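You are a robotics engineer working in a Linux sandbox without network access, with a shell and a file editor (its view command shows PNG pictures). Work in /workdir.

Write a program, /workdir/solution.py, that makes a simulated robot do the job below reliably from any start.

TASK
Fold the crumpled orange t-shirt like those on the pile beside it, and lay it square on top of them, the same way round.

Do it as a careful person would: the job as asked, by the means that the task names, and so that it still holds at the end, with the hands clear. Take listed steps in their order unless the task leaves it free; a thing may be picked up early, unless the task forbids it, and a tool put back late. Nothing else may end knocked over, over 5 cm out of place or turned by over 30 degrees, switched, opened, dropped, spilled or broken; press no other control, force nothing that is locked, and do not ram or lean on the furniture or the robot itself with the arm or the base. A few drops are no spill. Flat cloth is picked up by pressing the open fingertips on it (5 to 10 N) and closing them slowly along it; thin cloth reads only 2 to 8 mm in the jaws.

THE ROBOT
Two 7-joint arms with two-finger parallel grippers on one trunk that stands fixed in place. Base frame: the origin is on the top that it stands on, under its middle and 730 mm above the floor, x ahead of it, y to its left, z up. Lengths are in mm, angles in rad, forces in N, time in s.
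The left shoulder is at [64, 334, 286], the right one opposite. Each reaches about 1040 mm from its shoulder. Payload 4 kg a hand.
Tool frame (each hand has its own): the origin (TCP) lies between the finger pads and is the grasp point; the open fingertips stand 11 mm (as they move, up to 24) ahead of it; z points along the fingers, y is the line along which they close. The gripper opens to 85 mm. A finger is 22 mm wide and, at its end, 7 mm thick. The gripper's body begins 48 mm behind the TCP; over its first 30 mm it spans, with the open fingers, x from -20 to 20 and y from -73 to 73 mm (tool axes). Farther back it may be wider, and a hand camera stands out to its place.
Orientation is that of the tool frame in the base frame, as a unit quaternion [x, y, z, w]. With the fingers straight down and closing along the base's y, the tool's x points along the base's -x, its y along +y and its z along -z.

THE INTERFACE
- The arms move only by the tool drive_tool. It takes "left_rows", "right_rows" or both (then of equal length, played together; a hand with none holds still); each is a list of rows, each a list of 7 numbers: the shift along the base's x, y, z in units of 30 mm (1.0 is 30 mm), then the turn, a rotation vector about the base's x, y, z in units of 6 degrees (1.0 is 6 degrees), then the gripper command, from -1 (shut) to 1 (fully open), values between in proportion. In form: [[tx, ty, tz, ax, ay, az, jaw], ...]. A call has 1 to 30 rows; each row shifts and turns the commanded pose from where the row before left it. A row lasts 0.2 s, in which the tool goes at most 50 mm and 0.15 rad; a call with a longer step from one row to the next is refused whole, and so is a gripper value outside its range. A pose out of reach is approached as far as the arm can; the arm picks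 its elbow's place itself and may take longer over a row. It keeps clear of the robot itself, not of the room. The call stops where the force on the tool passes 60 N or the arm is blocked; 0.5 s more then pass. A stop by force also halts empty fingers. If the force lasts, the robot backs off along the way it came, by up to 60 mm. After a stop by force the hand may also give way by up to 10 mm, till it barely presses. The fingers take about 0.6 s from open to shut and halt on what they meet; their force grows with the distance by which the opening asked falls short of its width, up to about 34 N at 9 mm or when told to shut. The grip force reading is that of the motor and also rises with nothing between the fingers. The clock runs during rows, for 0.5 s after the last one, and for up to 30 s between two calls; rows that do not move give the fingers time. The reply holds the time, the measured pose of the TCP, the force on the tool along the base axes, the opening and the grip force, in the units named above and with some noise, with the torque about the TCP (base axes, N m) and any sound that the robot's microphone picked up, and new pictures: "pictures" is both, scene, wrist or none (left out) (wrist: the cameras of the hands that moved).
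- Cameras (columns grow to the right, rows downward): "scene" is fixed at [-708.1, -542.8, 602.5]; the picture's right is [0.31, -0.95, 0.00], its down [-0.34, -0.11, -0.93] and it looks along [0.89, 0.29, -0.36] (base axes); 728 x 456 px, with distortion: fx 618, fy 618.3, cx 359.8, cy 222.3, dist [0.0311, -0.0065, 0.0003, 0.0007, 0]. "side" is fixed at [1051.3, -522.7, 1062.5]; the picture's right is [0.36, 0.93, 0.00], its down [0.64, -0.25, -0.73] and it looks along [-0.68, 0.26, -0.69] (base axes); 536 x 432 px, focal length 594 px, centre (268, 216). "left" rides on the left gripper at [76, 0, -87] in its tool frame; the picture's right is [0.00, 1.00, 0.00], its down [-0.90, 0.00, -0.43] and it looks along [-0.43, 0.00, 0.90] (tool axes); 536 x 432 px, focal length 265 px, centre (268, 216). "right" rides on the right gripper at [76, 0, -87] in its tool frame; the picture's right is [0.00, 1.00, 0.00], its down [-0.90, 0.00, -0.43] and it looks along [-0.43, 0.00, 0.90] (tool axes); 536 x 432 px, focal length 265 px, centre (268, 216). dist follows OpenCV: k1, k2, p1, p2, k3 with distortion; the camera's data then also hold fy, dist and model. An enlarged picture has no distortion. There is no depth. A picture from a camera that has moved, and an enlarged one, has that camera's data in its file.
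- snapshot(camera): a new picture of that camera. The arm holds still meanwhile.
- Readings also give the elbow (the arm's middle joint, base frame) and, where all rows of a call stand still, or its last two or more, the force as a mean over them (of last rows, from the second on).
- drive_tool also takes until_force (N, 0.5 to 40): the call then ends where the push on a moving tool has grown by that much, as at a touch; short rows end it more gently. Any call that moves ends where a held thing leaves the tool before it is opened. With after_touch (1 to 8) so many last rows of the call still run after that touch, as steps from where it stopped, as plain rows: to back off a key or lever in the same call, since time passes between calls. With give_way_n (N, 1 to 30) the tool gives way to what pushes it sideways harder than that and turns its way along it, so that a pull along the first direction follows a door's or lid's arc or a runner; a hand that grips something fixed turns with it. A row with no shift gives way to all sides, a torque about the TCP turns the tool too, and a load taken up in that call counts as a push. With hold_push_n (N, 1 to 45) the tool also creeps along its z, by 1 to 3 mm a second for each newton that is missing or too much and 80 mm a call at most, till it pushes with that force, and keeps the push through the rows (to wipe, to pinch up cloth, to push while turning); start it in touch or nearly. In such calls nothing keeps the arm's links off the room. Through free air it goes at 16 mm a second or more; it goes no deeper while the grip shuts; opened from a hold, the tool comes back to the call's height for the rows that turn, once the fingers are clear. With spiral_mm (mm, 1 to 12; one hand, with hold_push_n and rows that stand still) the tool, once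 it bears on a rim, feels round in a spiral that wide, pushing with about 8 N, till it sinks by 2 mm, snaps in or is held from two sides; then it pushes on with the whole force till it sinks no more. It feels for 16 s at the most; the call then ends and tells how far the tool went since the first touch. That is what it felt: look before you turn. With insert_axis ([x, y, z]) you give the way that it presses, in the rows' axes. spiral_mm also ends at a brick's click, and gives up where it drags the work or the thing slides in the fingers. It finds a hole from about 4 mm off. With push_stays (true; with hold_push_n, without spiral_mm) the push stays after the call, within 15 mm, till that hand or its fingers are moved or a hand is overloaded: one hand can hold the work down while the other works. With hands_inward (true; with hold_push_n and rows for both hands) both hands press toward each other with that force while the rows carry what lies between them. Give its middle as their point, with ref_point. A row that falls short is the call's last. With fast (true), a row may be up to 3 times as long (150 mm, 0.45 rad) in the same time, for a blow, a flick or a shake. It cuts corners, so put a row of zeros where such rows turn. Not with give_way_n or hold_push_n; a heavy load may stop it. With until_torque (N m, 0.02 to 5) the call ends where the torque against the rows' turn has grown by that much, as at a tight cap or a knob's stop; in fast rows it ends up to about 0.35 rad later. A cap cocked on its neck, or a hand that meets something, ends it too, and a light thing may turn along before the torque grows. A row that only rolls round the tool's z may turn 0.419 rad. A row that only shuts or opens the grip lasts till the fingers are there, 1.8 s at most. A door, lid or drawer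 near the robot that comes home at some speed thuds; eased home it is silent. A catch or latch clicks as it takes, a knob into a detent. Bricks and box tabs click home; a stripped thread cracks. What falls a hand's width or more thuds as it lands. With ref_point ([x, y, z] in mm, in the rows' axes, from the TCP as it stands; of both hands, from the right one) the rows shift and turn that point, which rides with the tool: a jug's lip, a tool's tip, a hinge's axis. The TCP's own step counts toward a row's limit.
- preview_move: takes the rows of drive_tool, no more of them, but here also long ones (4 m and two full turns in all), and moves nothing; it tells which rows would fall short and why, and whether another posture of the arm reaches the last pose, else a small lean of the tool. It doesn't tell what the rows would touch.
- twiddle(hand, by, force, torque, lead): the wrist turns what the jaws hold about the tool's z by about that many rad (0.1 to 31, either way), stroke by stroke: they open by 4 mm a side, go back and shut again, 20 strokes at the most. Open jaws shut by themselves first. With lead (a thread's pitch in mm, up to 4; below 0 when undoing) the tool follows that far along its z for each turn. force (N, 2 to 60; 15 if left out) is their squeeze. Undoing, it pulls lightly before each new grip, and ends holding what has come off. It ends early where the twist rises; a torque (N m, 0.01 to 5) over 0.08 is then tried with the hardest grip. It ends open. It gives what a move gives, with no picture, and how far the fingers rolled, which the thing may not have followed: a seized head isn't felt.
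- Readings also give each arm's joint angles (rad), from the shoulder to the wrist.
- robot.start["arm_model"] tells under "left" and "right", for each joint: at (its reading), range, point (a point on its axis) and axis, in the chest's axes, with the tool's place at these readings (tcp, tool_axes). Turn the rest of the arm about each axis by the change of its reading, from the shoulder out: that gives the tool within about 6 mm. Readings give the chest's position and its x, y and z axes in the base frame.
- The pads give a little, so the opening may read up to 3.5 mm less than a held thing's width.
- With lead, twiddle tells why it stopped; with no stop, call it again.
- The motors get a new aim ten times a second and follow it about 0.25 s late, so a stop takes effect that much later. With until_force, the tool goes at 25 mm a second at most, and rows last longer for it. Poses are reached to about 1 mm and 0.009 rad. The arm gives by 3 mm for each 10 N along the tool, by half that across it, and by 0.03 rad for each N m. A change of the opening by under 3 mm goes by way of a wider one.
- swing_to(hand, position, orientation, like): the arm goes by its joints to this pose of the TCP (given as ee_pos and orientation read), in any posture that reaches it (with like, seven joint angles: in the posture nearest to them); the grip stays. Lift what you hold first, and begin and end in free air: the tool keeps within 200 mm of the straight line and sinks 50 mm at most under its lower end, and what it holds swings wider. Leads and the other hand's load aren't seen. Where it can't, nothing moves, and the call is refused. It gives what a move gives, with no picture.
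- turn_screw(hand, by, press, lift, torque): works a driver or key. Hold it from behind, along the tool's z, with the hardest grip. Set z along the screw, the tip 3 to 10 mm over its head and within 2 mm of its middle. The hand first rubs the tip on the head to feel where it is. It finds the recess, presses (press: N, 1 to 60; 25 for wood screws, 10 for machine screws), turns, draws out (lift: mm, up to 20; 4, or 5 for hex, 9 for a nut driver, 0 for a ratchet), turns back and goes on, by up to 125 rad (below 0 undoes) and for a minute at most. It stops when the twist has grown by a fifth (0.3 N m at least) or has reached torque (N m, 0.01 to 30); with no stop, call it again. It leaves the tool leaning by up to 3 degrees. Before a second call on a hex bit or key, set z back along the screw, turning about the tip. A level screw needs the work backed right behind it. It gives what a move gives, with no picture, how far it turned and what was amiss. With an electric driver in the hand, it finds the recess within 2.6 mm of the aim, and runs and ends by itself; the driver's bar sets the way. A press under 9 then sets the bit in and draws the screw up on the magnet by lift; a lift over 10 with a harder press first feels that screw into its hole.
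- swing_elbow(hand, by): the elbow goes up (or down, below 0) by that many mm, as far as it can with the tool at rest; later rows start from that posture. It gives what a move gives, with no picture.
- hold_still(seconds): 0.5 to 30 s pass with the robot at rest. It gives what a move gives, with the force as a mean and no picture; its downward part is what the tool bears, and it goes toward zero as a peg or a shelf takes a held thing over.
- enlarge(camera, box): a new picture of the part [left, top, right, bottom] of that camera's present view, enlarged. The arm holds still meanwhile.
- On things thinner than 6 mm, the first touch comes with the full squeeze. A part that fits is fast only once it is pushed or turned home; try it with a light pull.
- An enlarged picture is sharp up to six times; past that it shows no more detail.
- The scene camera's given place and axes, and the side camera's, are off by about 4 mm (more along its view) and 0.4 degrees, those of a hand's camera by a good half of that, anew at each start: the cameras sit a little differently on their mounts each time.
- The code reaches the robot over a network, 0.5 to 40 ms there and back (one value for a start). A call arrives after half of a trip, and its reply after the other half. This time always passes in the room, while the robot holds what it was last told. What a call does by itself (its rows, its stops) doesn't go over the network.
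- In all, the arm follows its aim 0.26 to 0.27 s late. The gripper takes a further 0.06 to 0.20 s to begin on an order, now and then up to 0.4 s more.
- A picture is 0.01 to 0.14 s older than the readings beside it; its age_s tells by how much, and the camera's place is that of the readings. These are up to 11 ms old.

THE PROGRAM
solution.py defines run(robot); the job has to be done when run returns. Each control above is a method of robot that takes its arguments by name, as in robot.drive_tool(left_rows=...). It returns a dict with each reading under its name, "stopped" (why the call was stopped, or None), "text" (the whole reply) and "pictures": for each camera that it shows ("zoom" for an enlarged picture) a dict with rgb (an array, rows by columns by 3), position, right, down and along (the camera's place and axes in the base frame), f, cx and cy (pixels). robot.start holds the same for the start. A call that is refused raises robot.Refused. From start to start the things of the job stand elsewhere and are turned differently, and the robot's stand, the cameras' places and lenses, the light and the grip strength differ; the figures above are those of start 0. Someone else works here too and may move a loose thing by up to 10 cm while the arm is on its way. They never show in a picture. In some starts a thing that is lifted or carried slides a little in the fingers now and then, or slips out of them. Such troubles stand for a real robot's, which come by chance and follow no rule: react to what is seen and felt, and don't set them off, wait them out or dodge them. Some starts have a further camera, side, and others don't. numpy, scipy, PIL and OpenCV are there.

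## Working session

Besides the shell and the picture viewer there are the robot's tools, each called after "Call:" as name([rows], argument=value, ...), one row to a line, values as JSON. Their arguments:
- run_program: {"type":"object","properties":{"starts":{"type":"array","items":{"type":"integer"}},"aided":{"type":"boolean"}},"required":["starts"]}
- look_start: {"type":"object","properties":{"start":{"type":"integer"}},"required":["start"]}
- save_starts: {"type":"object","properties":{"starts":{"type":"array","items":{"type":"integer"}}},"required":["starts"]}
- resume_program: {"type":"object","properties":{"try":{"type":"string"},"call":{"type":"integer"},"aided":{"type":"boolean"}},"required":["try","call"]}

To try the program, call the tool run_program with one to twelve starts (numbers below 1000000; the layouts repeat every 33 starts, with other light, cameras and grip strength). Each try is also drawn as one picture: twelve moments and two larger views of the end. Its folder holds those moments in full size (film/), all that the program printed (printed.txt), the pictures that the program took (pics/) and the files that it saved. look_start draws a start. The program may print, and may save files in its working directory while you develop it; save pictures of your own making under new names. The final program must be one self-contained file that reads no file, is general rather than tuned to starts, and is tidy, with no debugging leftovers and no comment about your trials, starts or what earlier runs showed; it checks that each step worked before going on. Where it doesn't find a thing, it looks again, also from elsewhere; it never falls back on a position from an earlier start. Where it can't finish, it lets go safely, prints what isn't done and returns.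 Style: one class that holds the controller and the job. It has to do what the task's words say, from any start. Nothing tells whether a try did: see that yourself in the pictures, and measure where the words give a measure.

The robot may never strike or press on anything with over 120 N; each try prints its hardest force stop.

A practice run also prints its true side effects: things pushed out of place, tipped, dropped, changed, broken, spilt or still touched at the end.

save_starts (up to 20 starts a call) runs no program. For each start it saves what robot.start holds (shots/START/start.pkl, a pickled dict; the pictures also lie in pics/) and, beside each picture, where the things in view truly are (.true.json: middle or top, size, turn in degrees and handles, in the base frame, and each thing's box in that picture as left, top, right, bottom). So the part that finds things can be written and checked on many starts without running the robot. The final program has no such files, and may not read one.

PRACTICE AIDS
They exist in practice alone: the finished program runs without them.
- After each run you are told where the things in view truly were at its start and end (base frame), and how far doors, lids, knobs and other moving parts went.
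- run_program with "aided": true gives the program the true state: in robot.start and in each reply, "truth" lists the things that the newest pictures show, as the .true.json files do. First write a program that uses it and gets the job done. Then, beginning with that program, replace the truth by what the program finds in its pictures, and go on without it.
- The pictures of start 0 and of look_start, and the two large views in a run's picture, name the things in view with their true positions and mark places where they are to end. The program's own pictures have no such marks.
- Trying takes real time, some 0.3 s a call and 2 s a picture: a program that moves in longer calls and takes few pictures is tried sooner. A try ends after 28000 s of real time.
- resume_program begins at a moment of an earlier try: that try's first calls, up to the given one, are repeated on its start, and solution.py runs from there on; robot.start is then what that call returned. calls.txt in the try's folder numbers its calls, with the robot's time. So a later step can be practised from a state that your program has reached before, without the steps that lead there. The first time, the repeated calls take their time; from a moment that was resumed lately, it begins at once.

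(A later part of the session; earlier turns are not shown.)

Call:
run_program(starts=[304,337,190,191,192,193,194,195,196,197,199,201], aided=true)

```text
start 304: the program ran to its end; ended at 174 s after 58 calls; force stops 0; side effects: none; picture: runs/027_start304/film.png
truly, at the start (base frame, mm): orange junior crew t-shirt middle [195.0, 169.0, 26.0], its own corners (two of the hem, then the upper outer ends) [[144.0, 138.0, 6.0], [163.0, 188.0, 2.0], [209.0, 137.0, 1.0], [173.0, 313.0, 7.0]], the middle of its top edge [229.0, 212.0, 2.0], 20% lying open
truly, at the end (base frame, mm): orange junior crew t-shirt middle [-133.0, 218.0, 74.0], its own corners (two of the hem, then the upper outer ends) [[-61.0, 81.0, 65.0], [-159.0, 109.0, 64.0], [-134.0, 184.0, 63.0], [-174.0, 206.0, 86.0]], the middle of its top edge [-126.0, 106.0, 70.0], 29% lying open; folded orange t-shirt middle [-148.0, 203.0, 52.0], turned -180.0 degrees; folded orange t-shirt middle [-146.0, 203.0, 31.0], turned -179.0 degrees; folded orange t-shirt middle [-154.0, 200.0, 10.0], turned 179.0 degrees
none
Going on from a new look: an arm fell short of its aim
['pick_up', 'spread', 'halve', 'lay_on_pile']

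start 337: the program ran to its end; ended at 168 s after 56 calls; force stops 0; side effects: none; picture: runs/027_start337/film.png
truly, at the start (base frame, mm): orange junior crew t-shirt middle [195.0, 169.0, 26.0], its own corners (two of the hem, then the upper outer ends) [[144.0, 138.0, 6.0], [163.0, 188.0, 2.0], [209.0, 137.0, 1.0], [173.0, 313.0, 7.0]], the middle of its top edge [229.0, 212.0, 2.0], 20% lying open
truly, at the end (base frame, mm): orange junior crew t-shirt middle [-133.0, 215.0, 74.0], its own corners (two of the hem, then the upper outer ends) [[-75.0, 74.0, 59.0], [-150.0, 119.0, 64.0], [-159.0, 172.0, 65.0], [-151.0, 183.0, 88.0]], the middle of its top edge [-139.0, 118.0, 71.0], 30% lying open; folded orange t-shirt middle [-148.0, 203.0, 52.0], turned -180.0 degrees; folded orange t-shirt middle [-146.0, 203.0, 31.0], turned -179.0 degrees; folded orange t-shirt middle [-154.0, 200.0, 10.0], turned 179.0 degrees
none
Going on from a new look: an arm fell short of its aim
['pick_up', 'spread', 'halve', 'lay_on_pile']

start 190: the program ran to its end; ended at 246 s after 78 calls; force stops 0; side effects: none; picture: runs/027_start190/film.png
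truly, at the start (base frame, mm): orange junior crew t-shirt middle [283.0, -97.0, 26.0], its own corners (two of the hem, then the upper outer ends) [[261.0, -41.0, 6.0], [307.0, -68.0, 2.0], [249.0, -105.0, 1.0], [429.0, -99.0, 7.0]], the middle of its top edge [320.0, -138.0, 2.0], 20% lying open; folded orange t-shirt middle [303.0, 248.0, 52.0], turned 90.0 degrees; folded orange t-shirt middle [303.0, 246.0, 31.0], turned 91.0 degrees; folded orange t-shirt middle [300.0, 254.0, 10.0], turned 89.0 degrees
truly, at the end (base frame, mm): orange junior crew t-shirt middle [337.0, -45.0, 10.0], its own corners (two of the hem, then the upper outer ends) [[199.0, -110.0, 2.0], [293.0, 115.0, 2.0], [440.0, 104.0, 6.0], [304.0, -186.0, 5.0]], the middle of its top edge [231.0, 2.0, 9.0], 43% lying open; folded orange t-shirt middle [303.0, 248.0, 52.0], turned 90.0 degrees; folded orange t-shirt middle [303.0, 246.0, 31.0], turned 91.0 degrees; folded orange t-shirt middle [300.0, 254.0, 10.0], turned 89.0 degrees
fold
['pick_up', 'spread', 'put_down', 'pick_up', 'spread', 'pick_up', 'spread', 'put_down', 'pick_up', 'spread', 'put_down', 'pick_up', 'spread', 'halve']

start 191: the program ran to its end; ended at 339 s after 111 calls; force stops 0; side effects: none; picture: runs/027_start191/film.png
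truly, at the start (base frame, mm): orange junior crew t-shirt middle [256.0, -92.0, 26.0], its own corners (two of the hem, then the upper outer ends) [[221.0, -44.0, 6.0], [273.0, -59.0, 2.0], [226.0, -109.0, 1.0], [398.0, -58.0, 7.0]], the middle of its top edge [302.0, -123.0, 2.0], 20% lying open; folded orange t-shirt middle [303.0, 248.0, 52.0], turned 90.0 degrees; folded orange t-shirt middle [303.0, 246.0, 31.0], turned 91.0 degrees; folded orange t-shirt middle [300.0, 254.0, 10.0], turned 89.0 degrees
truly, at the end (base frame, mm): orange junior crew t-shirt middle [332.0, -39.0, 10.0], its own corners (two of the hem, then the upper outer ends) [[174.0, -115.0, 2.0], [281.0, 130.0, 9.0], [416.0, 100.0, 9.0], [303.0, -207.0, 6.0]], the middle of its top edge [215.0, -22.0, 7.0], 43% lying open; folded orange t-shirt middle [303.0, 248.0, 52.0], turned 90.0 degrees; folded orange t-shirt middle [303.0, 246.0, 31.0], turned 91.0 degrees; folded orange t-shirt middle [300.0, 254.0, 10.0], turned 89.0 degrees
lobe
['pick_up', 'spread', 'put_down', 'pick_up', 'spread', 'halve', 'pick_up', 'spread', 'put_down', 'pick_up', 'spread', 'pick_up', 'spread', 'put_down', 'pick_up', 'spread', 'put_down', 'pick_up', 'spread', 'halve']

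start 192: the program ran to its end; ended at 444 s after 148 calls; force stops 0; side effects: crew tee is still touched; picture: runs/027_start192/film.png
truly, at the start (base frame, mm): orange junior crew t-shirt middle [218.0, -270.0, 26.0], its own corners (two of the hem, then the upper outer ends) [[234.0, -213.0, 6.0], [255.0, -262.0, 2.0], [186.0, -258.0, 1.0], [335.0, -358.0, 7.0]], the middle of its top edge [224.0, -325.0, 2.0], 20% lying open; folded orange t-shirt middle [460.0, -39.0, 52.0], turned 45.0 degrees; folded orange t-shirt middle [459.0, -40.0, 31.0], turned 46.0 degrees; folded orange t-shirt middle [462.0, -32.0, 10.0], turned 44.0 degrees
truly, at the end (base frame, mm): orange junior crew t-shirt middle [376.0, 51.0, 33.0], its own corners (two of the hem, then the upper outer ends) [[633.0, 18.0, -30.0], [505.0, -2.0, 81.0], [163.0, -143.0, 17.0], [415.0, 257.0, 7.0]], the middle of its top edge [227.0, 127.0, 2.0], 51% lying open; folded orange t-shirt middle [462.0, -34.0, 10.0], turned 44.0 degrees; folded orange t-shirt middle [459.0, -42.0, 31.0], turned 47.0 degrees; folded orange t-shirt middle [460.0, -51.0, 52.0], turned 48.0 degrees; mailer leaflet middle [274.0, 127.0, -197.0], turned 135.0 degrees
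spread top
Going on from a new look: the cloth slipped out of the fingers
['pick_up', 'spread', 'spread', 'put_down', 'pick_up', 'spread', 'pick_up', 'spread', 'put_down', 'pick_up', 'spread', 'pick_up', 'spread', 'pick_up', 'spread', 'put_down', 'pick_up', 'spread', 'put_down', 'pick_up', 'spread', 'put_down', 'pick_up', 'spread', 'put_down', 'pick_up', 'spread', 'pick_up']

start 193: the program ran to its end; ended at 130 s after 47 calls; force stops 0; side effects: none; picture: runs/027_start193/film.png
truly, at the start (base frame, mm): orange junior crew t-shirt middle [318.0, -93.0, 26.0], its own corners (two of the hem, then the upper outer ends) [[304.0, -35.0, 6.0], [346.0, -67.0, 2.0], [284.0, -97.0, 1.0], [463.0, -113.0, 7.0]], the middle of its top edge [350.0, -138.0, 2.0], 20% lying open; folded orange t-shirt middle [403.0, 248.0, 52.0], turned 90.0 degrees; folded orange t-shirt middle [403.0, 246.0, 31.0], turned 91.0 degrees; folded orange t-shirt middle [400.0, 254.0, 10.0], turned 89.0 degrees
truly, at the end (base frame, mm): orange junior crew t-shirt middle [405.0, -78.0, 9.0], its own corners (two of the hem, then the upper outer ends) [[261.0, -213.0, 2.0], [330.0, 94.0, 2.0], [464.0, 57.0, 11.0], [376.0, -276.0, 1.0]], the middle of its top edge [290.0, -57.0, 7.0], 45% lying open; folded orange t-shirt middle [403.0, 248.0, 52.0], turned 90.0 degrees; folded orange t-shirt middle [403.0, 246.0, 31.0], turned 91.0 degrees
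spread hem
Going on from a new look: the cloth slipped out of the fingers
['pick_up', 'spread', 'spread', 'halve']

start 194: the program ran to its end; ended at 142 s after 51 calls; force stops 0; side effects: none; picture: runs/027_start194/film.png
truly, at the start (base frame, mm): orange junior crew t-shirt middle [421.0, -409.0, 26.0], its own corners (two of the hem, then the upper outer ends) [[464.0, -367.0, 6.0], [457.0, -420.0, 2.0], [400.0, -381.0, 1.0], [475.0, -544.0, 7.0]], the middle of its top edge [398.0, -459.0, 2.0], 20% lying open; folded orange t-shirt middle [672.0, -181.0, 52.0], turned 45.0 degrees; folded orange t-shirt middle [672.0, -182.0, 31.0], turned 46.0 degrees; folded orange t-shirt middle [674.0, -174.0, 10.0], turned 44.0 degrees
truly, at the end (base frame, mm): orange junior crew t-shirt middle [428.0, -44.0, 10.0], its own corners (two of the hem, then the upper outer ends) [[233.0, -56.0, 2.0], [462.0, 91.0, 2.0], [538.0, 28.0, 14.0], [351.0, -174.0, 4.0]], the middle of its top edge [339.0, 14.0, 6.0], 47% lying open
halve left
Going on from a new look: the cloth slipped out of the fingers
['pick_up', 'spread', 'halve', 'spread', 'halve']

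start 195: the program ran to its end; ended at 198 s after 70 calls; force stops 0; side effects: none; picture: runs/027_start195/film.png
truly, at the start (base frame, mm): orange junior crew t-shirt middle [224.0, -77.0, 26.0], its own corners (two of the hem, then the upper outer ends) [[186.0, -31.0, 6.0], [238.0, -42.0, 2.0], [194.0, -96.0, 1.0], [363.0, -34.0, 7.0]], the middle of its top edge [272.0, -104.0, 2.0], 21% lying open; folded orange t-shirt middle [303.0, 248.0, 52.0], turned 90.0 degrees; folded orange t-shirt middle [303.0, 246.0, 31.0], turned 91.0 degrees; folded orange t-shirt middle [300.0, 254.0, 10.0], turned 89.0 degrees
truly, at the end (base frame, mm): orange junior crew t-shirt middle [328.0, -38.0, 10.0], its own corners (two of the hem, then the upper outer ends) [[176.0, -123.0, 2.0], [285.0, 101.0, 2.0], [409.0, 99.0, 4.0], [283.0, -213.0, 13.0]], the middle of its top edge [221.0, -7.0, 6.0], 44% lying open; folded orange t-shirt middle [303.0, 248.0, 52.0], turned 90.0 degrees; folded orange t-shirt middle [303.0, 246.0, 31.0], turned 91.0 degrees; folded orange t-shirt middle [300.0, 254.0, 10.0], turned 89.0 degrees
halve right
Going on from a new look: the cloth slipped out of the fingers
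['pick_up', 'spread', 'halve', 'spread', 'pick_up', 'spread', 'halve']

start 196: the program ran to its end; ended at 500 s after 169 calls; force stops 0; side effects: none; picture: runs/027_start196/film.png
truly, at the start (base frame, mm): orange junior crew t-shirt middle [399.0, -123.0, 26.0], its own corners (two of the hem, then the upper outer ends) [[366.0, -74.0, 6.0], [417.0, -90.0, 2.0], [368.0, -139.0, 1.0], [542.0, -94.0, 7.0]], the middle of its top edge [444.0, -155.0, 2.0], 20% lying open; folded orange t-shirt middle [403.0, 247.0, 52.0], turned 90.0 degrees; folded orange t-shirt middle [403.0, 246.0, 31.0], turned 91.0 degrees
truly, at the end (base frame, mm): orange junior crew t-shirt middle [409.0, -62.0, 12.0], its own corners (two of the hem, then the upper outer ends) [[598.0, 157.0, -23.0], [360.0, 97.0, 2.0], [315.0, -266.0, 9.0], [289.0, 78.0, 4.0]], the middle of its top edge [299.0, -201.0, 2.0], 45% lying open; folded orange t-shirt middle [403.0, 247.0, 52.0], turned 90.0 degrees
halve both
Going on from a new look: the cloth slipped out of the fingers
['pick_up', 'spread', 'halve', 'pick_up', 'spread', 'pick_up', 'spread', 'put_down', 'pick_up', 'spread', 'put_down', 'pick_up', 'spread', 'pick_up', 'spread', 'put_down', 'pick_up', 'spread', 'put_down', 'pick_up', 'spread', 'pick_up', 'spread', 'pick_up', 'spread', 'pick_up', 'spread', 'put_down', 'pick_up', 'spread']

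start 197: the program ran to its end; ended at 442 s after 148 calls; force stops 0; side effects: none; picture: runs/027_start197/film.png
truly, at the start (base frame, mm): orange junior crew t-shirt middle [365.0, -112.0, 26.0], its own corners (two of the hem, then the upper outer ends) [[334.0, -61.0, 6.0], [384.0, -80.0, 2.0], [333.0, -126.0, 1.0], [509.0, -90.0, 7.0]], the middle of its top edge [408.0, -146.0, 2.0], 21% lying open; folded orange t-shirt middle [403.0, 247.0, 52.0], turned 90.0 degrees; folded orange t-shirt middle [403.0, 246.0, 31.0], turned 91.0 degrees; folded orange t-shirt middle [400.0, 254.0, 10.0], turned 89.0 degrees
truly, at the end (base frame, mm): orange junior crew t-shirt middle [464.0, -70.0, 6.0], its own corners (two of the hem, then the upper outer ends) [[345.0, 4.0, 14.0], [608.0, 185.0, -29.0], [273.0, 80.0, 2.0], [488.0, -308.0, 29.0]], the middle of its top edge [338.0, -197.0, 2.0], 61% lying open; folded orange t-shirt middle [403.0, 247.0, 52.0], turned 90.0 degrees; folded orange t-shirt middle [403.0, 246.0, 31.0], turned 91.0 degrees; folded orange t-shirt middle [400.0, 254.0, 10.0], turned 89.0 degrees
lay_on_pile left
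Going on from a new look: the cloth slipped out of the fingers
['pick_up', 'spread', 'halve', 'lay_on_pile', 'spread', 'put_down', 'pick_up', 'spread', 'pick_up', 'spread', 'put_down', 'pick_up', 'spread', 'put_down', 'pick_up', 'spread', 'pick_up', 'spread', 'put_down', 'pick_up', 'spread', 'pick_up', 'spread', 'pick_up', 'spread']

start 199: the program ran to its end; ended at 343 s after 112 calls; force stops 0; side effects: none; picture: runs/027_start199/film.png
truly, at the start (base frame, mm): orange junior crew t-shirt middle [492.0, 436.0, 26.0], its own corners (two of the hem, then the upper outer ends) [[436.0, 457.0, 6.0], [486.0, 473.0, 2.0], [476.0, 405.0, 1.0], [590.0, 545.0, 7.0]], the middle of its top edge [547.0, 437.0, 2.0], 20% lying open; folded orange t-shirt middle [322.0, 672.0, 52.0], turned 135.0 degrees; folded orange t-shirt middle [323.0, 672.0, 31.0], turned 136.0 degrees; folded orange t-shirt middle [315.0, 674.0, 10.0], turned 134.0 degrees
truly, at the end (base frame, mm): orange junior crew t-shirt middle [296.0, 177.0, 11.0], its own corners (two of the hem, then the upper outer ends) [[477.0, 151.0, 2.0], [258.0, 89.0, 1.0], [154.0, 133.0, 15.0], [462.0, 275.0, 1.0]], the middle of its top edge [354.0, 76.0, 4.0], 44% lying open
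lay_on_pile right
Going on from a new look: the cloth slipped out of the fingers
['pick_up', 'spread', 'halve', 'lay_on_pile', 'spread', 'put_down', 'pick_up', 'spread', 'pick_up', 'spread', 'put_down', 'pick_up', 'spread', 'pick_up', 'spread', 'halve']

start 201: the program ran to its end; ended at 473 s after 161 calls; force stops 0; side effects: none; picture: runs/027_start201/film.png
truly, at the start (base frame, mm): orange junior crew t-shirt middle [554.0, -446.0, 26.0], its own corners (two of the hem, then the upper outer ends) [[585.0, -395.0, 6.0], [592.0, -448.0, 2.0], [527.0, -425.0, 1.0], [642.0, -562.0, 7.0]], the middle of its top edge [545.0, -501.0, 2.0], 20% lying open
truly, at the end (base frame, mm): orange junior crew t-shirt middle [343.0, -343.0, 21.0], its own corners (two of the hem, then the upper outer ends) [[398.0, -342.0, 2.0], [462.0, -275.0, 5.0], [456.0, -176.0, 1.0], [339.0, -399.0, 1.0]], the middle of its top edge [308.0, -262.0, 21.0], 27% lying open
lay_on_pile both
Going on from a new look: stopped in row 9 (left hand): the held thing left the tool; the commanded pose is now the measured one
Going on from a new look: an arm fell short of its aim
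['pick_up', 'spread', 'halve', 'spread', 'pick_up', 'spread', 'pick_up', 'spread', 'put_down', 'pick_up', 'spread', 'put_down', 'pick_up', 'spread', 'put_down', 'pick_up', 'spread', 'pick_up', 'spread', 'put_down', 'pick_up', 'spread', 'put_down', 'pick_up', 'spread', 'put_down', 'pick_up', 'spread', 'halve', 'lay_on_pile', 'spread', 'put_down']
```

```bash
cd /workdir; ls runs | tail -15; python3 dev/seq.py '027_*' 10 3.4
```

```text
025_start205
025_start238
025_start271
027_start190
027_start191
027_start192
027_start193
027_start194
027_start195
027_start196
027_start197
027_start199
027_start201
027_start304
027_start337
== runs/027_start190 ['fold']
  0 start    open 0.20 0.41 0.60 0.60   pick_up spread [R:b149 w3 far d315] put_down
  1 put_down open 0.25 0.58 0.61 0.46   pick_up spread [R:d32 w7 far b400] {L:b47 w3 R:d34 w7}
  2 spread   open 0.43 0.64 0.60 0.53   pick_up spread [R:b106 w3 far d352] put_down
  3 put_down open 0.30 0.63 0.64 0.60   pick_up spread [R:n38 w3 far a361] put_down
  4 put_down open 0.31 0.56 0.55 0.52   pick_up spread [R:a46 w5 far c379] {L:c38 w6 R:a52 w5}
  5 spread   open 0.56 0.73             halve 1.92]) {L:n141 w3 R:d131 w4}
  6 halve    open 0.43                 
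== runs/027_start191 ['lobe']
  0 start    open 0.20 0.43 0.60 0.59   pick_up spread [R:b143 w3 far d319] put_down
  1 put_down open 0.30 0.57 0.52 0.56   pick_up spread [R:d41 w5 far b438] {L:b28 w5 R:d38 w5}
  2 spread   open 0.55 0.73             halve -2.5 ]) {L:c139 w3 R:d131 w4}
  3 halve    open 0.40 0.61 0.64 0.63   pick_up spread [R:c100 w4 far a368] put_down
  4 put_down open 0.37 0.67 0.54 0.56   pick_up spread [R:a41 w6 far c373] {L:n16 w3 R:a43 w6}
  5 spread   open 0.23 0.57 0.56 0.49   pick_up spread [R:n46 w3 far a359] put_down
  6 put_down open 0.28 0.53 0.58 0.43   pick_up spread [R:b29 w4 far d353] put_down
  7 put_down open 0.33 0.49 0.59 0.76   pick_up spread [R:d17 w3 far b480] {L:b45 w3 R:d17 w3}
  8 spread   open 0.62 0.89             halve -2.7 ]) {L:c141 w4 R:n139 w4}
  9 halve    open 0.43                 
== runs/027_start192 ['spread top']
  0 start    open 0.20 0.47 0.48 0.56   pick_up spread [R:d23 w3 far b458] !the cloth slipped out spread [L:b53 w3 far d370] put_down
  1 put_down open 0.33 0.48 0.45 0.62   pick_up spread [R:d39 w3 far b424] {L:b43 w7 R:d38 w3}
  2 spread   open 0.54 0.58 0.70 0.51   pick_up spread [R:c99 w3 far a368] put_down
  3 put_down open 0.32 0.50 0.52 0.53   pick_up spread [R:a46 w5 far c397] {L:c71 w5 R:a45 w5}
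  4 spread   open 0.33 0.56 0.71 0.56   pick_up spread [R:d83 w2 far b437] {L:b42 w2 R:d87 w2}
  5 spread   open 0.43 0.75 0.55 0.58   pick_up spread [R:a16 w4 far d370] put_down
  6 put_down open 0.31 0.46 0.53 0.51   pick_up spread [R:d138 w4 far a364] put_down
  7 put_down open 0.30 0.46 0.57 0.51   pick_up spread [R:c26 w4 far d349] put_down
  8 put_down open 0.34 0.49 0.64 0.58   pick_up spread [R:d35 w6 far c346] put_down
  9 put_down open 0.35 0.51 0.58 0.63   pick_up spread [R:c10 w4 far a456] {L:a37 w5 R:c9 w4}
 10 spread   open 0.53 0.91 0.48 0.55   pick_up
== runs/027_start193 ['spread hem']
  0 start    open 0.20 0.42 0.60 0.60   pick_up spread [R:d29 w4 far b476] !the cloth slipped out spread [R:d31 w4 far b488] {L:b34 w2 R:d30 w3}
  1 spread   open 0.64 0.88             halve -2.94]) {L:n148 w3 R:n138 w3}
  2 halve    open 0.45                 
== runs/027_start194 ['halve left']
  0 start    open 0.20 0.42 0.59 0.58   pick_up spread [R:d31 w4 far b466] {L:b44 w2 R:d30 w4}
  1 spread   open 0.63 0.80             halve -3.14]) !the cloth slipped out spread [R:d142 w4 far a383] {L:a42 w4 R:d128 w4}
  2 spread   open 0.43 0.72             halve 3.  ]) {L:c121 w4 R:n136 w3}
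  3 halve    open 0.47                 
== runs/027_start195 ['halve right']
  0 start    open 0.21 0.37 0.59 0.58   pick_up spread [R:d21 w4 far b470] {L:b52 w2 R:d18 w4}
  1 spread   open 0.61 0.87             halve -2.62]) !the cloth slipped out spread [L:c150 w4 far a431] {L:c134 w3 R:a90 w4}
  2 spread   open 0.59 0.74 0.63 0.47   pick_up spread [R:d29 w3 far b487] {L:b36 w5 R:d29 w3}
  3 spread   open 0.59 0.87             halve -2.69]) {L:c133 w4 R:d130 w4}
  4 halve    open 0.44                 
== runs/027_start196 ['halve both']
  0 start    open 0.20 0.44 0.57 0.59   pick_up spread [R:d27 w5 far b473] {L:b42 w3 R:d26 w5}
  1 spread   open 0.67 0.90             halve -2.93]) !the cloth slipped out
  2 halve    open 0.36 0.47 0.52 0.66   pick_up spread [R:c28 w3 far a417] {L:a47 w6 R:c29 w3}
  3 spread   open 0.54 0.44 0.51 0.55   pick_up spread [R:a64 w8 far n365] put_down
  4 put_down open 0.33 0.49 0.57 0.66   pick_up spread [R:n61 w4 far b325] put_down
  5 put_down open 0.31 0.53 0.68 0.61   pick_up spread [R:a169 w2 far d359] {L:d28 w7 R:a165 w2}
  6 spread   open 0.32 0.47 0.47 0.52   pick_up spread [R:n89 w5 far b325] put_down
  7 put_down open 0.35 0.48 0.67 0.51   pick_up spread [R:b42 w5 far n336] put_down
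  8 put_down open 0.35 0.58 0.55 0.53   pick_up spread [R:d69 w4 far b372] {L:b27 w2 R:d69 w4}
  9 spread   open 0.35 0.58 0.47 0.47   pick_up spread [R:b31 w3 far d387] {L:d60 w4 R:b42 w2}
 10 spread   open 0.51 0.77 0.59 0.66   pick_up spread [L:n113 w2 far b430] {L:n86 w2 R:b32 w4}
 11 spread   open 0.45 0.38 0.68 0.68   pick_up spread [R:b80 w3 far d361] put_down
 12 put_down open 0.30 0.60 0.67 0.66   pick_up spread [R:c74 w4 far a426] {L:a35 w6 R:c67 w4}
== runs/027_start197 ['lay_on_pile left']
  0 start    open 0.21 0.42 0.61 0.61   pick_up spread [R:d27 w4 far b476] {L:b49 w2 R:d27 w4}
  1 spread   open 0.64 0.87             halve -2.54]) {L:c134 w4 R:d137 w4}
  2 halve    open 0.46                  lay_on_pile !the cloth slipped out spread [R:d211 w3 far c332] put_down
  3 put_down open 0.27 0.53 0.56 0.49   pick_up spread [R:c35 w4 far d410] {L:d32 w6 R:c35 w4}
  4 spread   open 0.47 0.40 0.67 0.67   pick_up spread [R:a197 w2 far c329] put_down
  5 put_down open 0.30 0.57 0.53 0.50   pick_up spread [R:n26 w5 far c272] put_down
  6 put_down open 0.31 0.60 0.60 0.51   pick_up spread [R:a123 w3 far n399] {L:n35 w4 R:a110 w3}
  7 spread   open 0.43 0.44 0.65 0.67   pick_up spread [R:d35 w7 far b331] put_down
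  8 put_down open 0.32 0.68 0.57 0.50   pick_up spread [R:b28 w3 far d441] {L:d33 w4 R:b32 w3}
  9 spread   open 0.56 0.63 0.59 0.86   pick_up spread [R:c20 w4 far a460] {L:a42 w4 R:c19 w4}
 10 spread   open 0.66 0.86 0.88 0.57   pick_up spread [R:d31 w4 far b454] {L:b37 w3 R:d31 w4}
== runs/027_start199 ['lay_on_pile right']
  0 start    open 0.20 0.43 0.60 0.59   pick_up spread [L:d27 w3 far b459] {L:d26 w3 R:b43 w2}
  1 spread   open 0.63 0.86             halve -0.44]) {L:d141 w4 R:n143 w4}
  2 halve    open 0.44                  lay_on_pile !the cloth slipped out spread [L:d208 w4 far c327] put_down
  3 put_down open 0.25 0.52 0.65 0.66   pick_up spread [R:c30 w5 far a417] {L:a27 w4 R:c30 w3}
  4 spread   open 0.40 0.59 0.52 0.48   pick_up spread [L:a60 w6 far c312] put_down
  5 put_down open 0.27 0.53 0.48 0.55   pick_up spread [R:n47 w5 far a383] {L:a32 w5 R:n53 w5}
  6 spread   open 0.36 0.47 0.87 0.62   pick_up spread [L:d24 w3 far b482] {L:d23 w3 R:b32 w4}
  7 spread   open 0.64 0.78             halve -0.5 ]) {L:d139 w3 R:c129 w3}
  8 halve    open 0.44                 
== runs/027_start201 ['lay_on_pile both']
  0 start    open 0.20 0.43 0.57 0.57   pick_up spread [R:d22 w4 far b466] {L:b51 w2 R:d20 w4}
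  1 spread   open 0.62 0.86             halve -3.12]) !stopped in row 9 (left spread [R:d131 w3 far b424] {L:b169 w2 R:d133 w3}
  2 spread   open 0.58 0.61 0.60 0.73   pick_up spread [R:b100 w2 far d370] {L:n54 w5 R:b100 w2}
  3 spread   open 0.61 0.50 0.70 0.69   pick_up spread [R:n34 w3 far a361] put_down
  4 put_down open 0.34 0.63 0.61 0.60   pick_up spread [R:a73 w5 far c350] put_down
  5 put_down open 0.33 0.52 0.49 0.58   pick_up spread [R:c30 w6 far d315] put_down
  6 put_down open 0.25 0.52 0.52 0.48   pick_up spread [R:a129 w4 far n356] {L:n22 w7 R:a133 w4}
  7 spread   open 0.44 0.42 0.59 0.61   pick_up spread [R:n56 w3 far b366] put_down
  8 put_down open 0.29 0.41 0.55 0.52   pick_up spread [R:b46 w6 far n326] put_down
  9 put_down open 0.34 0.63 0.66 0.54   pick_up spread [R:n31 w4 far b341] put_down
 10 put_down open 0.31 0.43 0.61 0.58   pick_up spread [R:a35 w4 far c396] {L:c37 w5 R:a35 w4}
 11 spread   open 0.60 0.81             halve 1.47]) {L:c115 w4 R:d137 w5}
 12 halve    open 0.42                  lay_on_pile !an arm fell short of i spread [R:d193 w6 far c321] put_down
== runs/027_start304 ['none']
  0 start    open 0.20 0.42 0.60 0.59   pick_up spread [R:d26 w4 far b456] {L:b56 w2 R:d24 w4}
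  1 spread   open 0.66 0.85             halve -2.15]) {L:c144 w5 R:n137 w4} !an arm fell short of i
  2 halve    open 0.46 0.40             lay_on_pile {L:d198 w7 R:a49 w6}
  3 lay_on_pile open 0.29                 
== runs/027_start337 ['none']
  0 start    open 0.20 0.41 0.60 0.58   pick_up spread [R:d27 w3 far b466] {L:b32 w3 R:d26 w3}
  1 spread   open 0.63 0.86             halve -2.1 ]) {L:n139 w4 R:d133 w4} !an arm fell short of i
  2 halve    open 0.50 0.37             lay_on_pile {L:d188 w3 R:a78 w7}
  3 lay_on_pile open 0.30                 
```

View /workdir/dev/o.png

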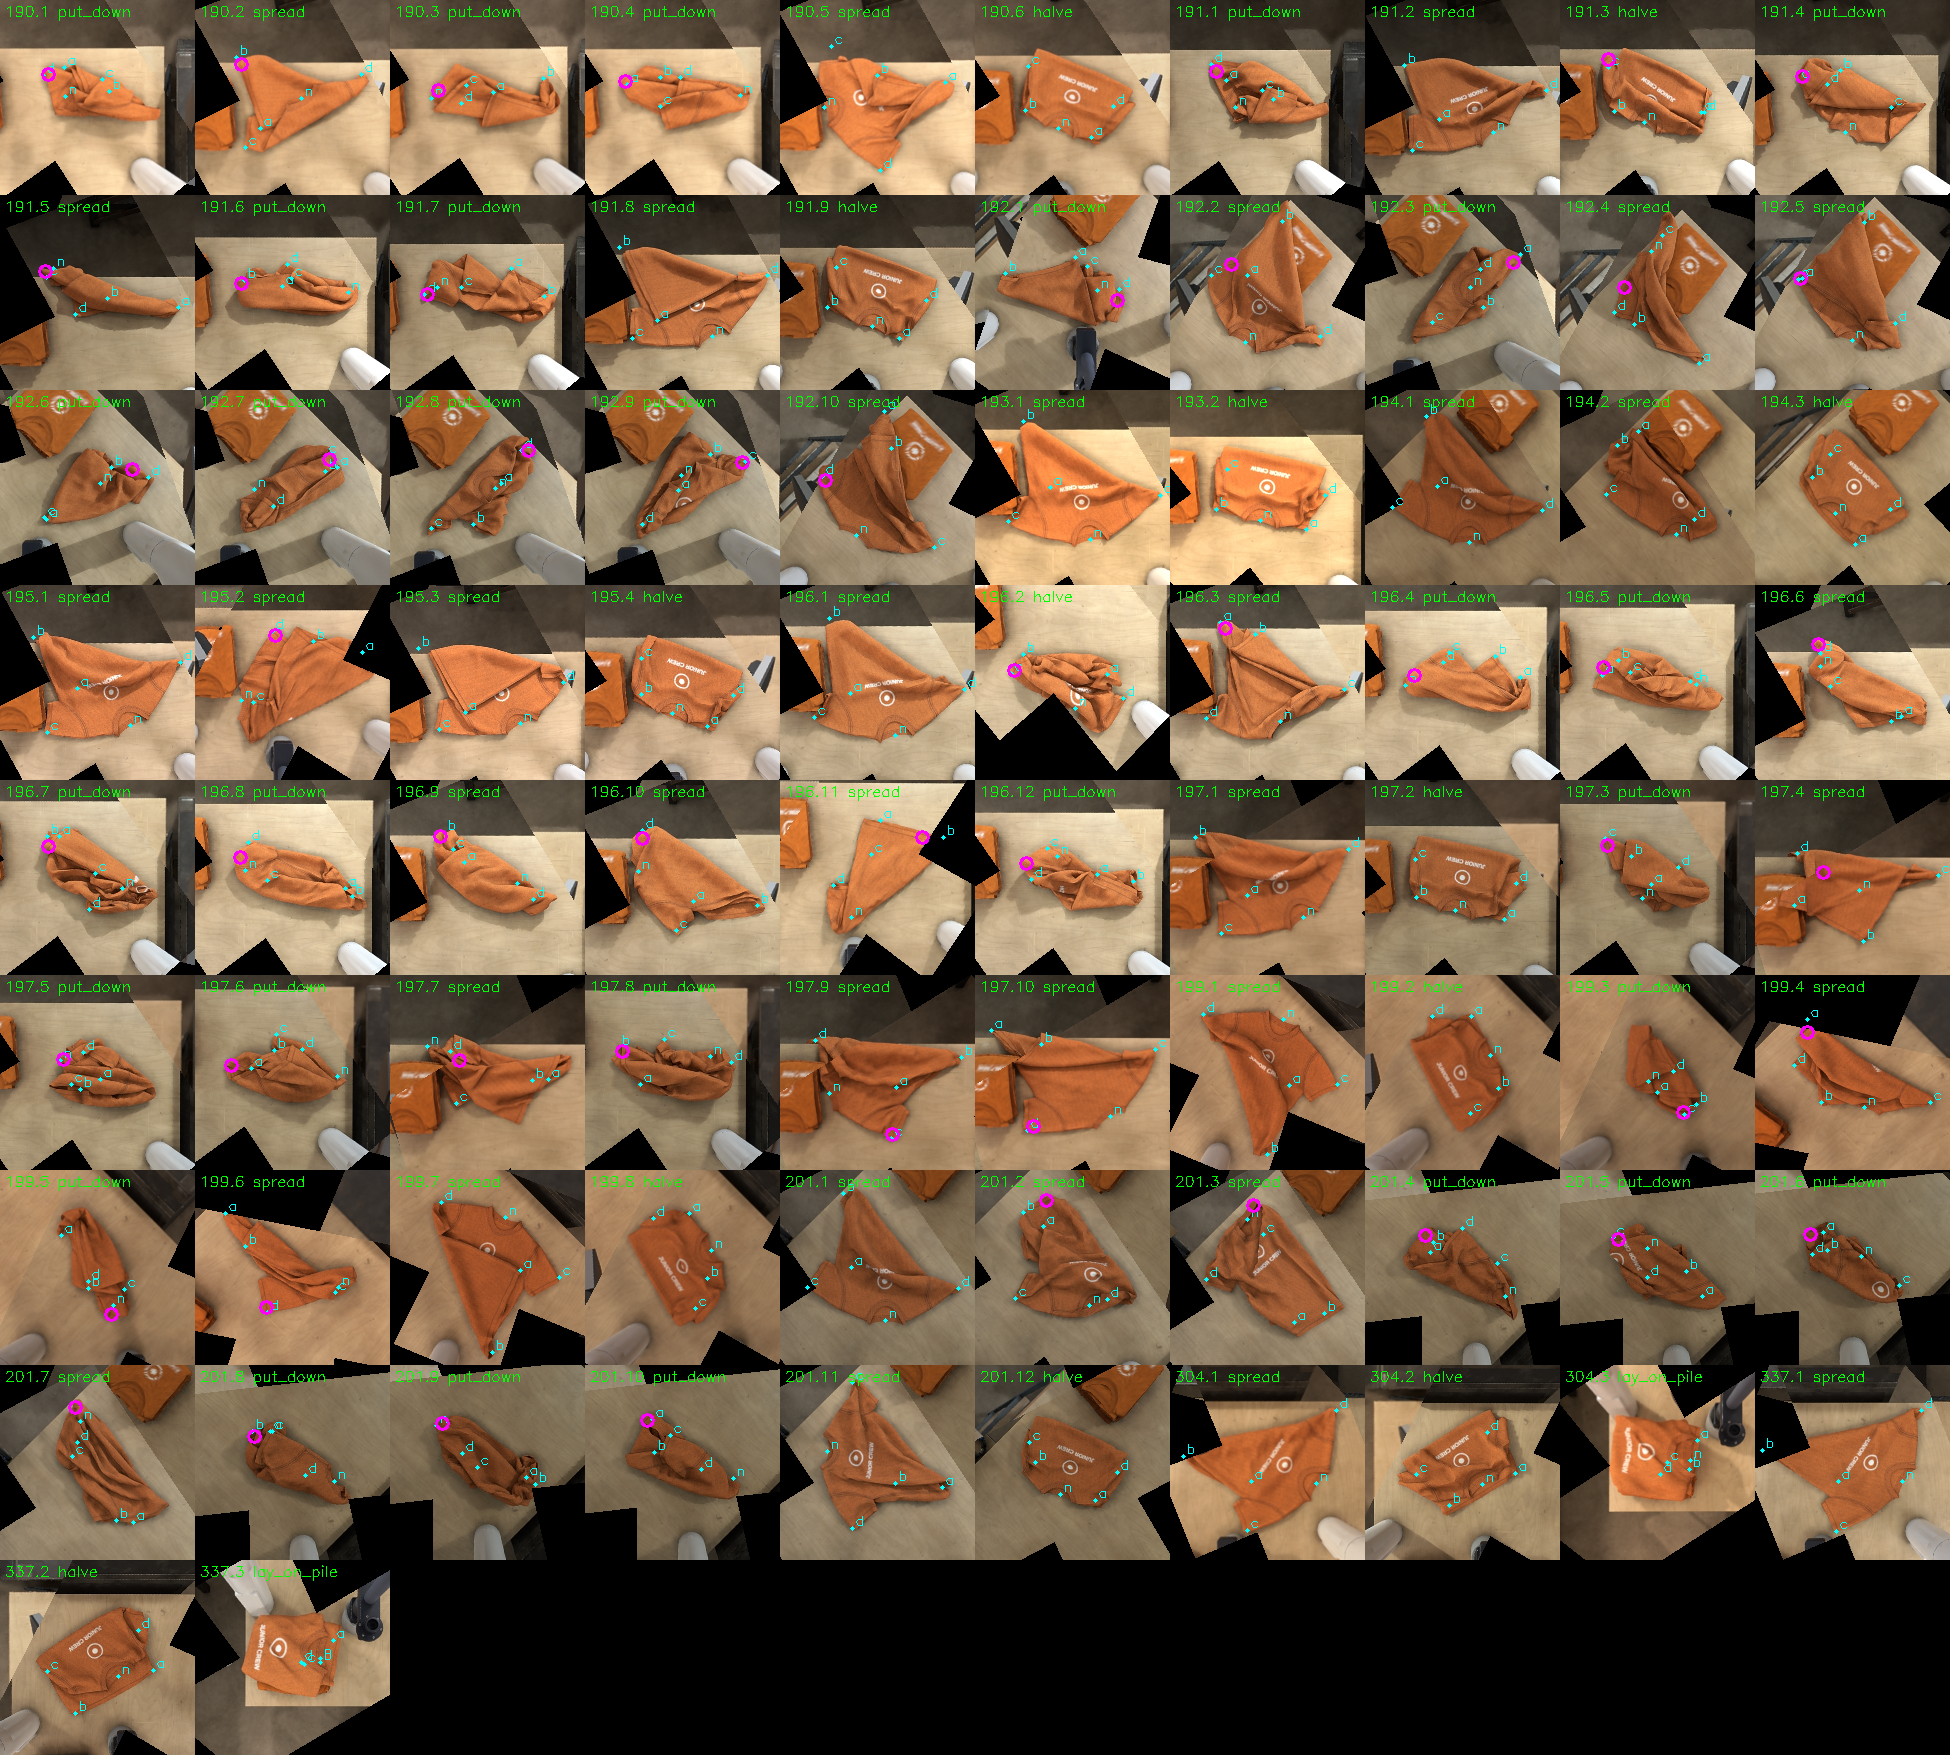

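```bash
cd /workdir; for n in 304 337 201; do echo "=== $n"; awk '/STAGE halve/{f=1} f{print} /TROUBLE/{if(f)exit}' runs/027_start$n/log.txt | grep -v TRUTH | cut -c1-250; done
```

```text
=== 304
STAGE halve [array([ 266.56, -198.94,   -2.15])]
    option ['left', 'right'] [[118.3, -169.6, 1.0], [352.2, -323.5, 1.0]] -> [[159.8, 178.1, 0.5], [291.7, -63.2, 0.5]] 78 77 24.0 [45, 70]
    option ['left', 'right'] [[118.3, -169.6, -2.2], [352.2, -323.5, 1.0]] -> [[159.8, 178.1, -2.6], [291.7, -63.2, 0.5]] 76 74 10.0 [0, 16]
    option ['right', 'left'] [[120.3, -166.5, 1.0], [353.0, -322.3, -2.2]] -> [[260.1, -16.2, 2.5], [420.3, 207.4, -0.6]] 55 55 14.0 [0, 39]
#28 [351 t=90.7 cpu 0.3] drive_tool n=10 {'pictures': 'wrist', 'fast': True}
     l [ 118. -170.   90.] [0.99 0.01 0.  ] err [-0.3 -0.1 -0.5] 0.3 F[0.3, -0.6, -0.1] w85.1 g0.0 q[ 1.89  0.78  0.73  1.62 -0.6   0.97 -1.95] E128
     r [ 352. -324.   91.] [0.99 0.   0.  ] err [-0.1 -0.9 -0.3] 0.2 F[0.1, -0.3, 0.1] w85.2 g0.1 q[-0.48  0.44 -0.64  2.29  0.51  0.55  0.43] E90
#29 [352 t=92.4 cpu 0.0] swing_elbow n=0 {}
     l [ 118. -170.   90.] [0.99 0.   0.  ] err [-0.1  0.  -0.6] 0.3 F[-0.1, -0.5, 0.8] w85.1 g0.1 q[ 1.63  0.7   0.28  1.61 -0.23  0.86 -2.25] E43
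     r [ 352. -324.   91.] [0.99 0.   0.  ] err [ 0.2 -1.  -0.3] 0.2 F[-0.8, -0.4, -0.2] w85.2 g0.0 q[-0.48  0.44 -0.64  2.29  0.51  0.55  0.43] E90
     ! left hand out of reach, approached as far as the arm can: row 1
SHOT hover halve 29
#30 [377 t=95.5 cpu 0.0] drive_tool n=13 {}
     l [ 120. -173.   26.] [ 0.99 -0.   -0.01] err [ 2.2 -3.4  6.2] 0.5 F[2.0, -0.5, 9.6] w5.1 g5.5 q[ 1.6   0.81  0.25  1.65 -0.28  0.71 -2.2 ] E39
     r [ 351. -322.   26.] [0.99 0.   0.01] err [-1.   1.6  6.1] 0.3 F[-5.4, 4.4, 21.2] w4.8 g7.0 q[-0.26  0.6  -0.36  2.35  0.74  0.29  0.23] E70
#31 [393 t=96.9 cpu 0.0] drive_tool n=4 {}
     l [ 120. -171.   76.] [ 0.99 -0.   -0.  ] err [ 1.7 -1.3  0.5] 0.3 F[2.8, -2.8, -0.3] w5.0 g4.3 q[ 1.62  0.72  0.28  1.62 -0.25  0.83 -2.23] E41
     r [ 352. -324.   72.] [ 0.99 -0.    0.  ] err [-0.  -0.1 -3.8] 0.2 F[-2.7, 1.5, -0.8] w4.5 g5.8 q[-0.42  0.49 -0.57  2.31  0.58  0.48  0.38] E88
  drape ['left', 'right'] [[159.8, 178.1, 0.5], [291.7, -63.2, 0.5]] least margin 24.0 at (np.int64(45), np.int64(70)) lean 0.32
#32 [428 t=99.9 cpu 0.0] drive_tool n=12 {'pictures': 'wrist', 'fast': True}
     l [ 30. 106. 454.] [0.5  0.01 0.03] err [ 1.7 -0.3  1.5] 0.3 F[1.2, -2.0, 0.3] w5.0 g3.4 q[ 1.87 -0.18  0.13  1.55  0.03  1.8  -2.24] E20
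     r [ 160. -134.  454.] [ 0.5   0.01 -0.03] err [-0.1  1.3  1.7] 0.4 F[-1.6, 2.7, 0.2] w4.5 g5.8 q[-0.64 -0.54 -0.8   1.54 -0.38  1.97  0.26] E252
#33 [449 t=102.0 cpu 0.0] swing_elbow n=0 {}
     l [ 30. 106. 454.] [0.5  0.01 0.03] err [ 2.  -0.5  1.6] 0.2 F[1.6, -2.1, -0.1] w5.0 g3.4 q[ 1.87 -0.18  0.13  1.55  0.02  1.8  -2.24] E16
     r [ 160. -134.  454.] [ 0.5   0.   -0.03] err [-0.2  1.4  1.8] 0.2 F[-0.9, 2.7, -0.5] w4.5 g6.0 q[ 0.05 -0.27 -0.7   1.54 -0.15  1.83 -0.26] E102
     ! right hand out of reach, approached as far as the arm can: row 1
SHOT hang halve 33
  pile band 0.054 0.94 [0. 0.]
#34 [494 t=106.3 cpu 0.0] drive_tool n=18 {}
     l [329. 268. 189.] [ 0.5 -0.  -0. ] err [ 0.8 -1.8 -2.1] 0.2 F[1.3, -1.3, 0.4] w4.4 g4.2 q[ 2.13 -0.3   1.72  2.22  0.38  0.91 -1.14] E112
     r [460.  31. 190.] [0.5  0.05 0.03] err [ 0.1  2.  -0.9] 0.4 F[-1.0, 1.2, -0.3] w4.5 g5.6 q[ 0.37  0.7  -0.67  1.39  0.47  1.15 -0.59] E108
#35 [534 t=109.4 cpu 0.0] drive_tool n=12 {}
     l [177. 184.  95.] [ 0.49 -0.15  0.19] err [16.8  5.5 61.6] 4.5 F[1.4, -3.4, -1.1] w4.8 g3.8 q[ 3.06 -0.93  1.64  2.43  0.89  1.14 -2.59] E309
     r [300. -58.  93.] [0.5  0.06 0.03] err [ 8.8  5.1 60.3] 0.6 F[-2.0, 2.7, -0.6] w4.5 g6.2 q[ 0.4   0.52 -0.62  2.13  0.59  0.6  -0.93] E98
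     ! left hand out of reach, approached as far as the arm can: row 8 (row 8: joint 1 at its end (1 is at the shoulder); short by 7.0 mm and 0.017 rad)
TROUBLE an arm fell short of its aim
=== 337
STAGE halve [array([ 286.17, -192.68,   -2.1 ])]
    option ['left', 'right'] [[136.6, -171.1, 1.0], [378.2, -312.6, 1.0]] -> [[161.9, 180.0, 0.5], [298.5, -58.7, 0.5]] 78 78 24.0 [45, 70]
    option ['left', 'right'] [[136.6, -171.1, -2.1], [378.2, -312.6, 1.0]] -> [[161.9, 180.0, -2.6], [298.5, -58.7, 0.5]] 70 69 13.0 [0, 16]
    option ['right', 'left'] [[138.3, -168.1, 1.0], [378.9, -311.3, -2.1]] -> [[266.9, -17.0, 2.5], [422.6, 209.8, -0.6]] 47 47 22.0 [0, 40]
#28 [367 t=90.7 cpu 0.3] drive_tool n=11 {'pictures': 'wrist', 'fast': True}
     l [ 135. -174.   91.] [ 1.05 -0.    0.  ] err [-1.6 -2.9 -0. ] 0.3 F[0.3, 0.7, -0.6] w84.8 g0.0 q[ 1.72  0.74  0.5   1.6  -0.42  0.92 -2.12] E82
     r [ 375. -316.   90.] [1.04 0.   0.  ] err [-2.9 -3.3 -1.5] 0.2 F[0.2, -0.4, 0.1] w85.2 g0.1 q[-0.42  0.48 -0.6   2.22  0.49  0.57  0.49] E92
SHOT hover halve 28
#29 [393 t=93.9 cpu 0.0] drive_tool n=13 {}
     l [ 140. -175.   26.] [ 1.05  0.   -0.01] err [ 3.3 -3.6  6.2] 0.7 F[1.0, 0.0, 11.5] w4.7 g6.7 q[ 1.68  0.84  0.44  1.64 -0.49  0.76 -2.06] E81
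     r [ 376. -315.   26.] [ 1.04 -0.01 -0.  ] err [-1.7 -2.1  5.8] 0.4 F[-6.6, 1.4, 23.6] w4.2 g8.5 q[-0.24  0.63 -0.39  2.26  0.66  0.37  0.33] E76
#30 [408 t=95.2 cpu 0.0] drive_tool n=4 {}
     l [ 137. -174.   77.] [ 1.04  0.   -0.  ] err [ 0.8 -2.8  0.7] 0.3 F[2.4, -1.6, -0.1] w4.7 g6.4 q[ 1.71  0.76  0.49  1.61 -0.43  0.87 -2.1 ] E80
     r [ 378. -316.   76.] [ 1.04 -0.   -0.  ] err [-0.5 -3.7  0.2] 0.4 F[-2.5, 1.4, 0.0] w3.9 g7.1 q[-0.37  0.51 -0.55  2.22  0.52  0.54  0.46] E87
  drape ['left', 'right'] [[161.9, 180.0, 0.5], [298.5, -58.7, 0.5]] least margin 24.0 at (np.int64(45), np.int64(70)) lean 0.32
#31 [443 t=98.1 cpu 0.0] drive_tool n=12 {'pictures': 'wrist', 'fast': True}
     l [ 33. 105. 452.] [0.52 0.   0.02] err [ 1.6 -0.3 -0.3] 0.5 F[2.0, -1.9, -1.0] w4.3 g6.2 q[ 2.09 -0.2   0.3   1.56  0.06  1.79 -2.31] E38
     r [ 168. -136.  452.] [ 0.52  0.01 -0.02] err [-0.9 -3.3  0. ] 0.3 F[-1.4, 2.5, -0.5] w3.9 g7.3 q[-0.59 -0.5  -0.81  1.54 -0.36  1.93  0.23] E228
#32 [480 t=101.4 cpu 0.0] swing_elbow n=0 {}
     l [ 33. 105. 452.] [0.52 0.   0.03] err [ 1.6 -0.2 -0.5] 0.3 F[0.2, -2.8, -0.2] w4.3 g6.7 q[ 2.09 -0.2   0.3   1.56  0.05  1.8  -2.31] E39
     r [ 168. -136.  452.] [ 0.52  0.   -0.02] err [-0.8 -3.1 -0.3] 0.2 F[-1.9, 2.6, -0.9] w3.9 g7.0 q[ 0.69 -0.2  -0.28  1.56 -0.04  1.79 -0.45] E30
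     ! right hand out of reach, approached as far as the arm can: row 1
SHOT hang halve 32
  pile band 0.04 0.96 [0. 0.]
#33 [530 t=105.5 cpu 0.0] drive_tool n=18 {}
     l [329. 274. 190.] [ 0.52 -0.   -0.  ] err [ 0.6 -0.9 -1.1] 0.3 F[1.1, -1.7, -0.2] w4.3 g5.5 q[ 2.13 -0.61  1.44  2.22  0.68  1.12 -1.57] E236
     r [465.  34. 190.] [0.51 0.05 0.03] err [-0.4 -2.3 -1. ] 0.4 F[-0.3, 1.8, -0.9] w3.9 g7.6 q[ 0.66  0.62 -0.14  1.39  0.1   1.09 -0.3 ] E24
#34 [571 t=108.2 cpu 0.0] drive_tool n=12 {}
     l [176. 185.  97.] [ 0.52 -0.16  0.19] err [14.1  5.4 63.8] 4.3 F[1.8, -2.5, -1.1] w4.8 g6.5 q[ 3.06 -0.83  1.72  2.43  0.84  1.05 -2.51] E271
     r [308. -55.  91.] [0.52 0.05 0.03] err [ 9.9  3.3 58.4] 0.3 F[-1.3, 2.5, 0.0] w3.9 g7.1 q[ 0.75  0.45 -0.12  2.12  0.14  0.52 -0.47] E25
     ! left hand out of reach, approached as far as the arm can: row 8 (row 8: joint 1 at its end (1 is at the shoulder); short by 3.0 mm and 0.0 rad)
TROUBLE an arm fell short of its aim
=== 201
STAGE halve [array([373.49, -91.35,  -3.12])]
    option ['left', 'right'] [[313.7, 47.5, 0.0], [319.4, -232.5, 0.0]] -> [[520.8, 55.1, -0.4], [418.0, -200.0, -0.4]] 13 13 41.0 [42, 0]
    option ['left', 'right'] [[313.7, 47.5, 0.0], [319.4, -232.5, 3.2]] -> [[520.8, 55.1, -0.4], [418.0, -200.0, 2.8]] 148 135 22.0 [0, 23]
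    option ['left', 'right'] [[313.7, 47.5, -3.1], [319.4, -232.5, 0.0]] -> [[520.8, 55.1, -3.5], [418.0, -200.0, -0.4]] 1366 211 23.0 [44, 5]
#22 [378 t=73.2 cpu 0.3] drive_tool n=7 {'pictures': 'wrist', 'fast': True}
     l [314.  47.  91.] [ 0.03 -0.    0.  ] err [-0.2 -0.6 -0. ] 0.5 F[0.4, 0.0, -0.1] w84.9 g0.1 q[ 0.73  0.5  -0.15  2.03  0.12  0.63 -0.98] E31
     r [ 319. -231.   91.] [ 0.02 -0.01  0.  ] err [-0.3  1.3 -0.2] 0.2 F[1.0, -0.4, 0.5] w85.1 g0.0 q[-0.12  0.42 -0.61  2.33  0.47  0.52 -0.83] E85
SHOT hover halve 22
#23 [405 t=76.6 cpu 0.0] drive_tool n=13 {}
     l [315.  43.  26.] [ 0.02  0.01 -0.01] err [ 1.3 -4.2  6.2] 0.6 F[-0.1, -2.5, 12.2] w6.3 g4.8 q[ 0.76  0.65 -0.11  2.08  0.15  0.42 -1.01] E24
     r [ 321. -230.   26.] [ 0.03 -0.01  0.01] err [2.  2.4 5.8] 0.5 F[0.0, 4.2, 16.6] w3.5 g24.6 q[ 0.1   0.58 -0.33  2.39  0.72  0.26 -1.06] E62
#24 [424 t=77.9 cpu 0.0] drive_tool n=4 {}
     l [313.  47.  77.] [ 0.02 -0.   -0.  ] err [-0.5 -0.6  1.3] 0.3 F[-0.9, -2.7, -0.8] w6.0 g3.0 q[ 0.74  0.53 -0.14  2.04  0.12  0.58 -0.98] E27
     r [ 319. -233.   75.] [ 0.03 -0.01  0.  ] err [-0.8 -0.2 -0.7] 0.5 F[-0.2, 2.6, 1.0] w3.1 g24.7 q[-0.09  0.46 -0.56  2.35  0.54  0.47 -0.89] E83
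  drape ['left', 'right'] [[520.8, 55.1, -0.4], [418.0, -200.0, -0.4]] least margin 41.0 at (np.int64(42), np.int64(0)) lean 0.24
#25 [459 t=80.4 cpu 0.0] drive_tool n=10 {'pictures': 'wrist', 'fast': True}
     l [383.  84. 441.] [-0.11  0.    0.  ] err [  1.1 -27.4 -11.1] 15.4 F[-0.2, 0.9, 0.2] w0.0 g17.6 q[ 0.46  0.24 -0.27  1.16  0.07  1.75 -0.6 ] E26
     r [ 350. -190.  440.] [-0.12 -0.    0.  ] err [ 70.7 -46.2 -12.3] 15.2 F[-0.5, 1.2, 0.2] w3.1 g24.8 q[-0.33  0.07 -0.83  1.39  0.04  1.71 -0.61] E20
     ! stopped in row 9 (left hand): the held thing left the tool; the commanded pose is now the measured one
TROUBLE stopped in row 9 (left hand): the held thing left the tool; the commanded pose is now the measured one
```

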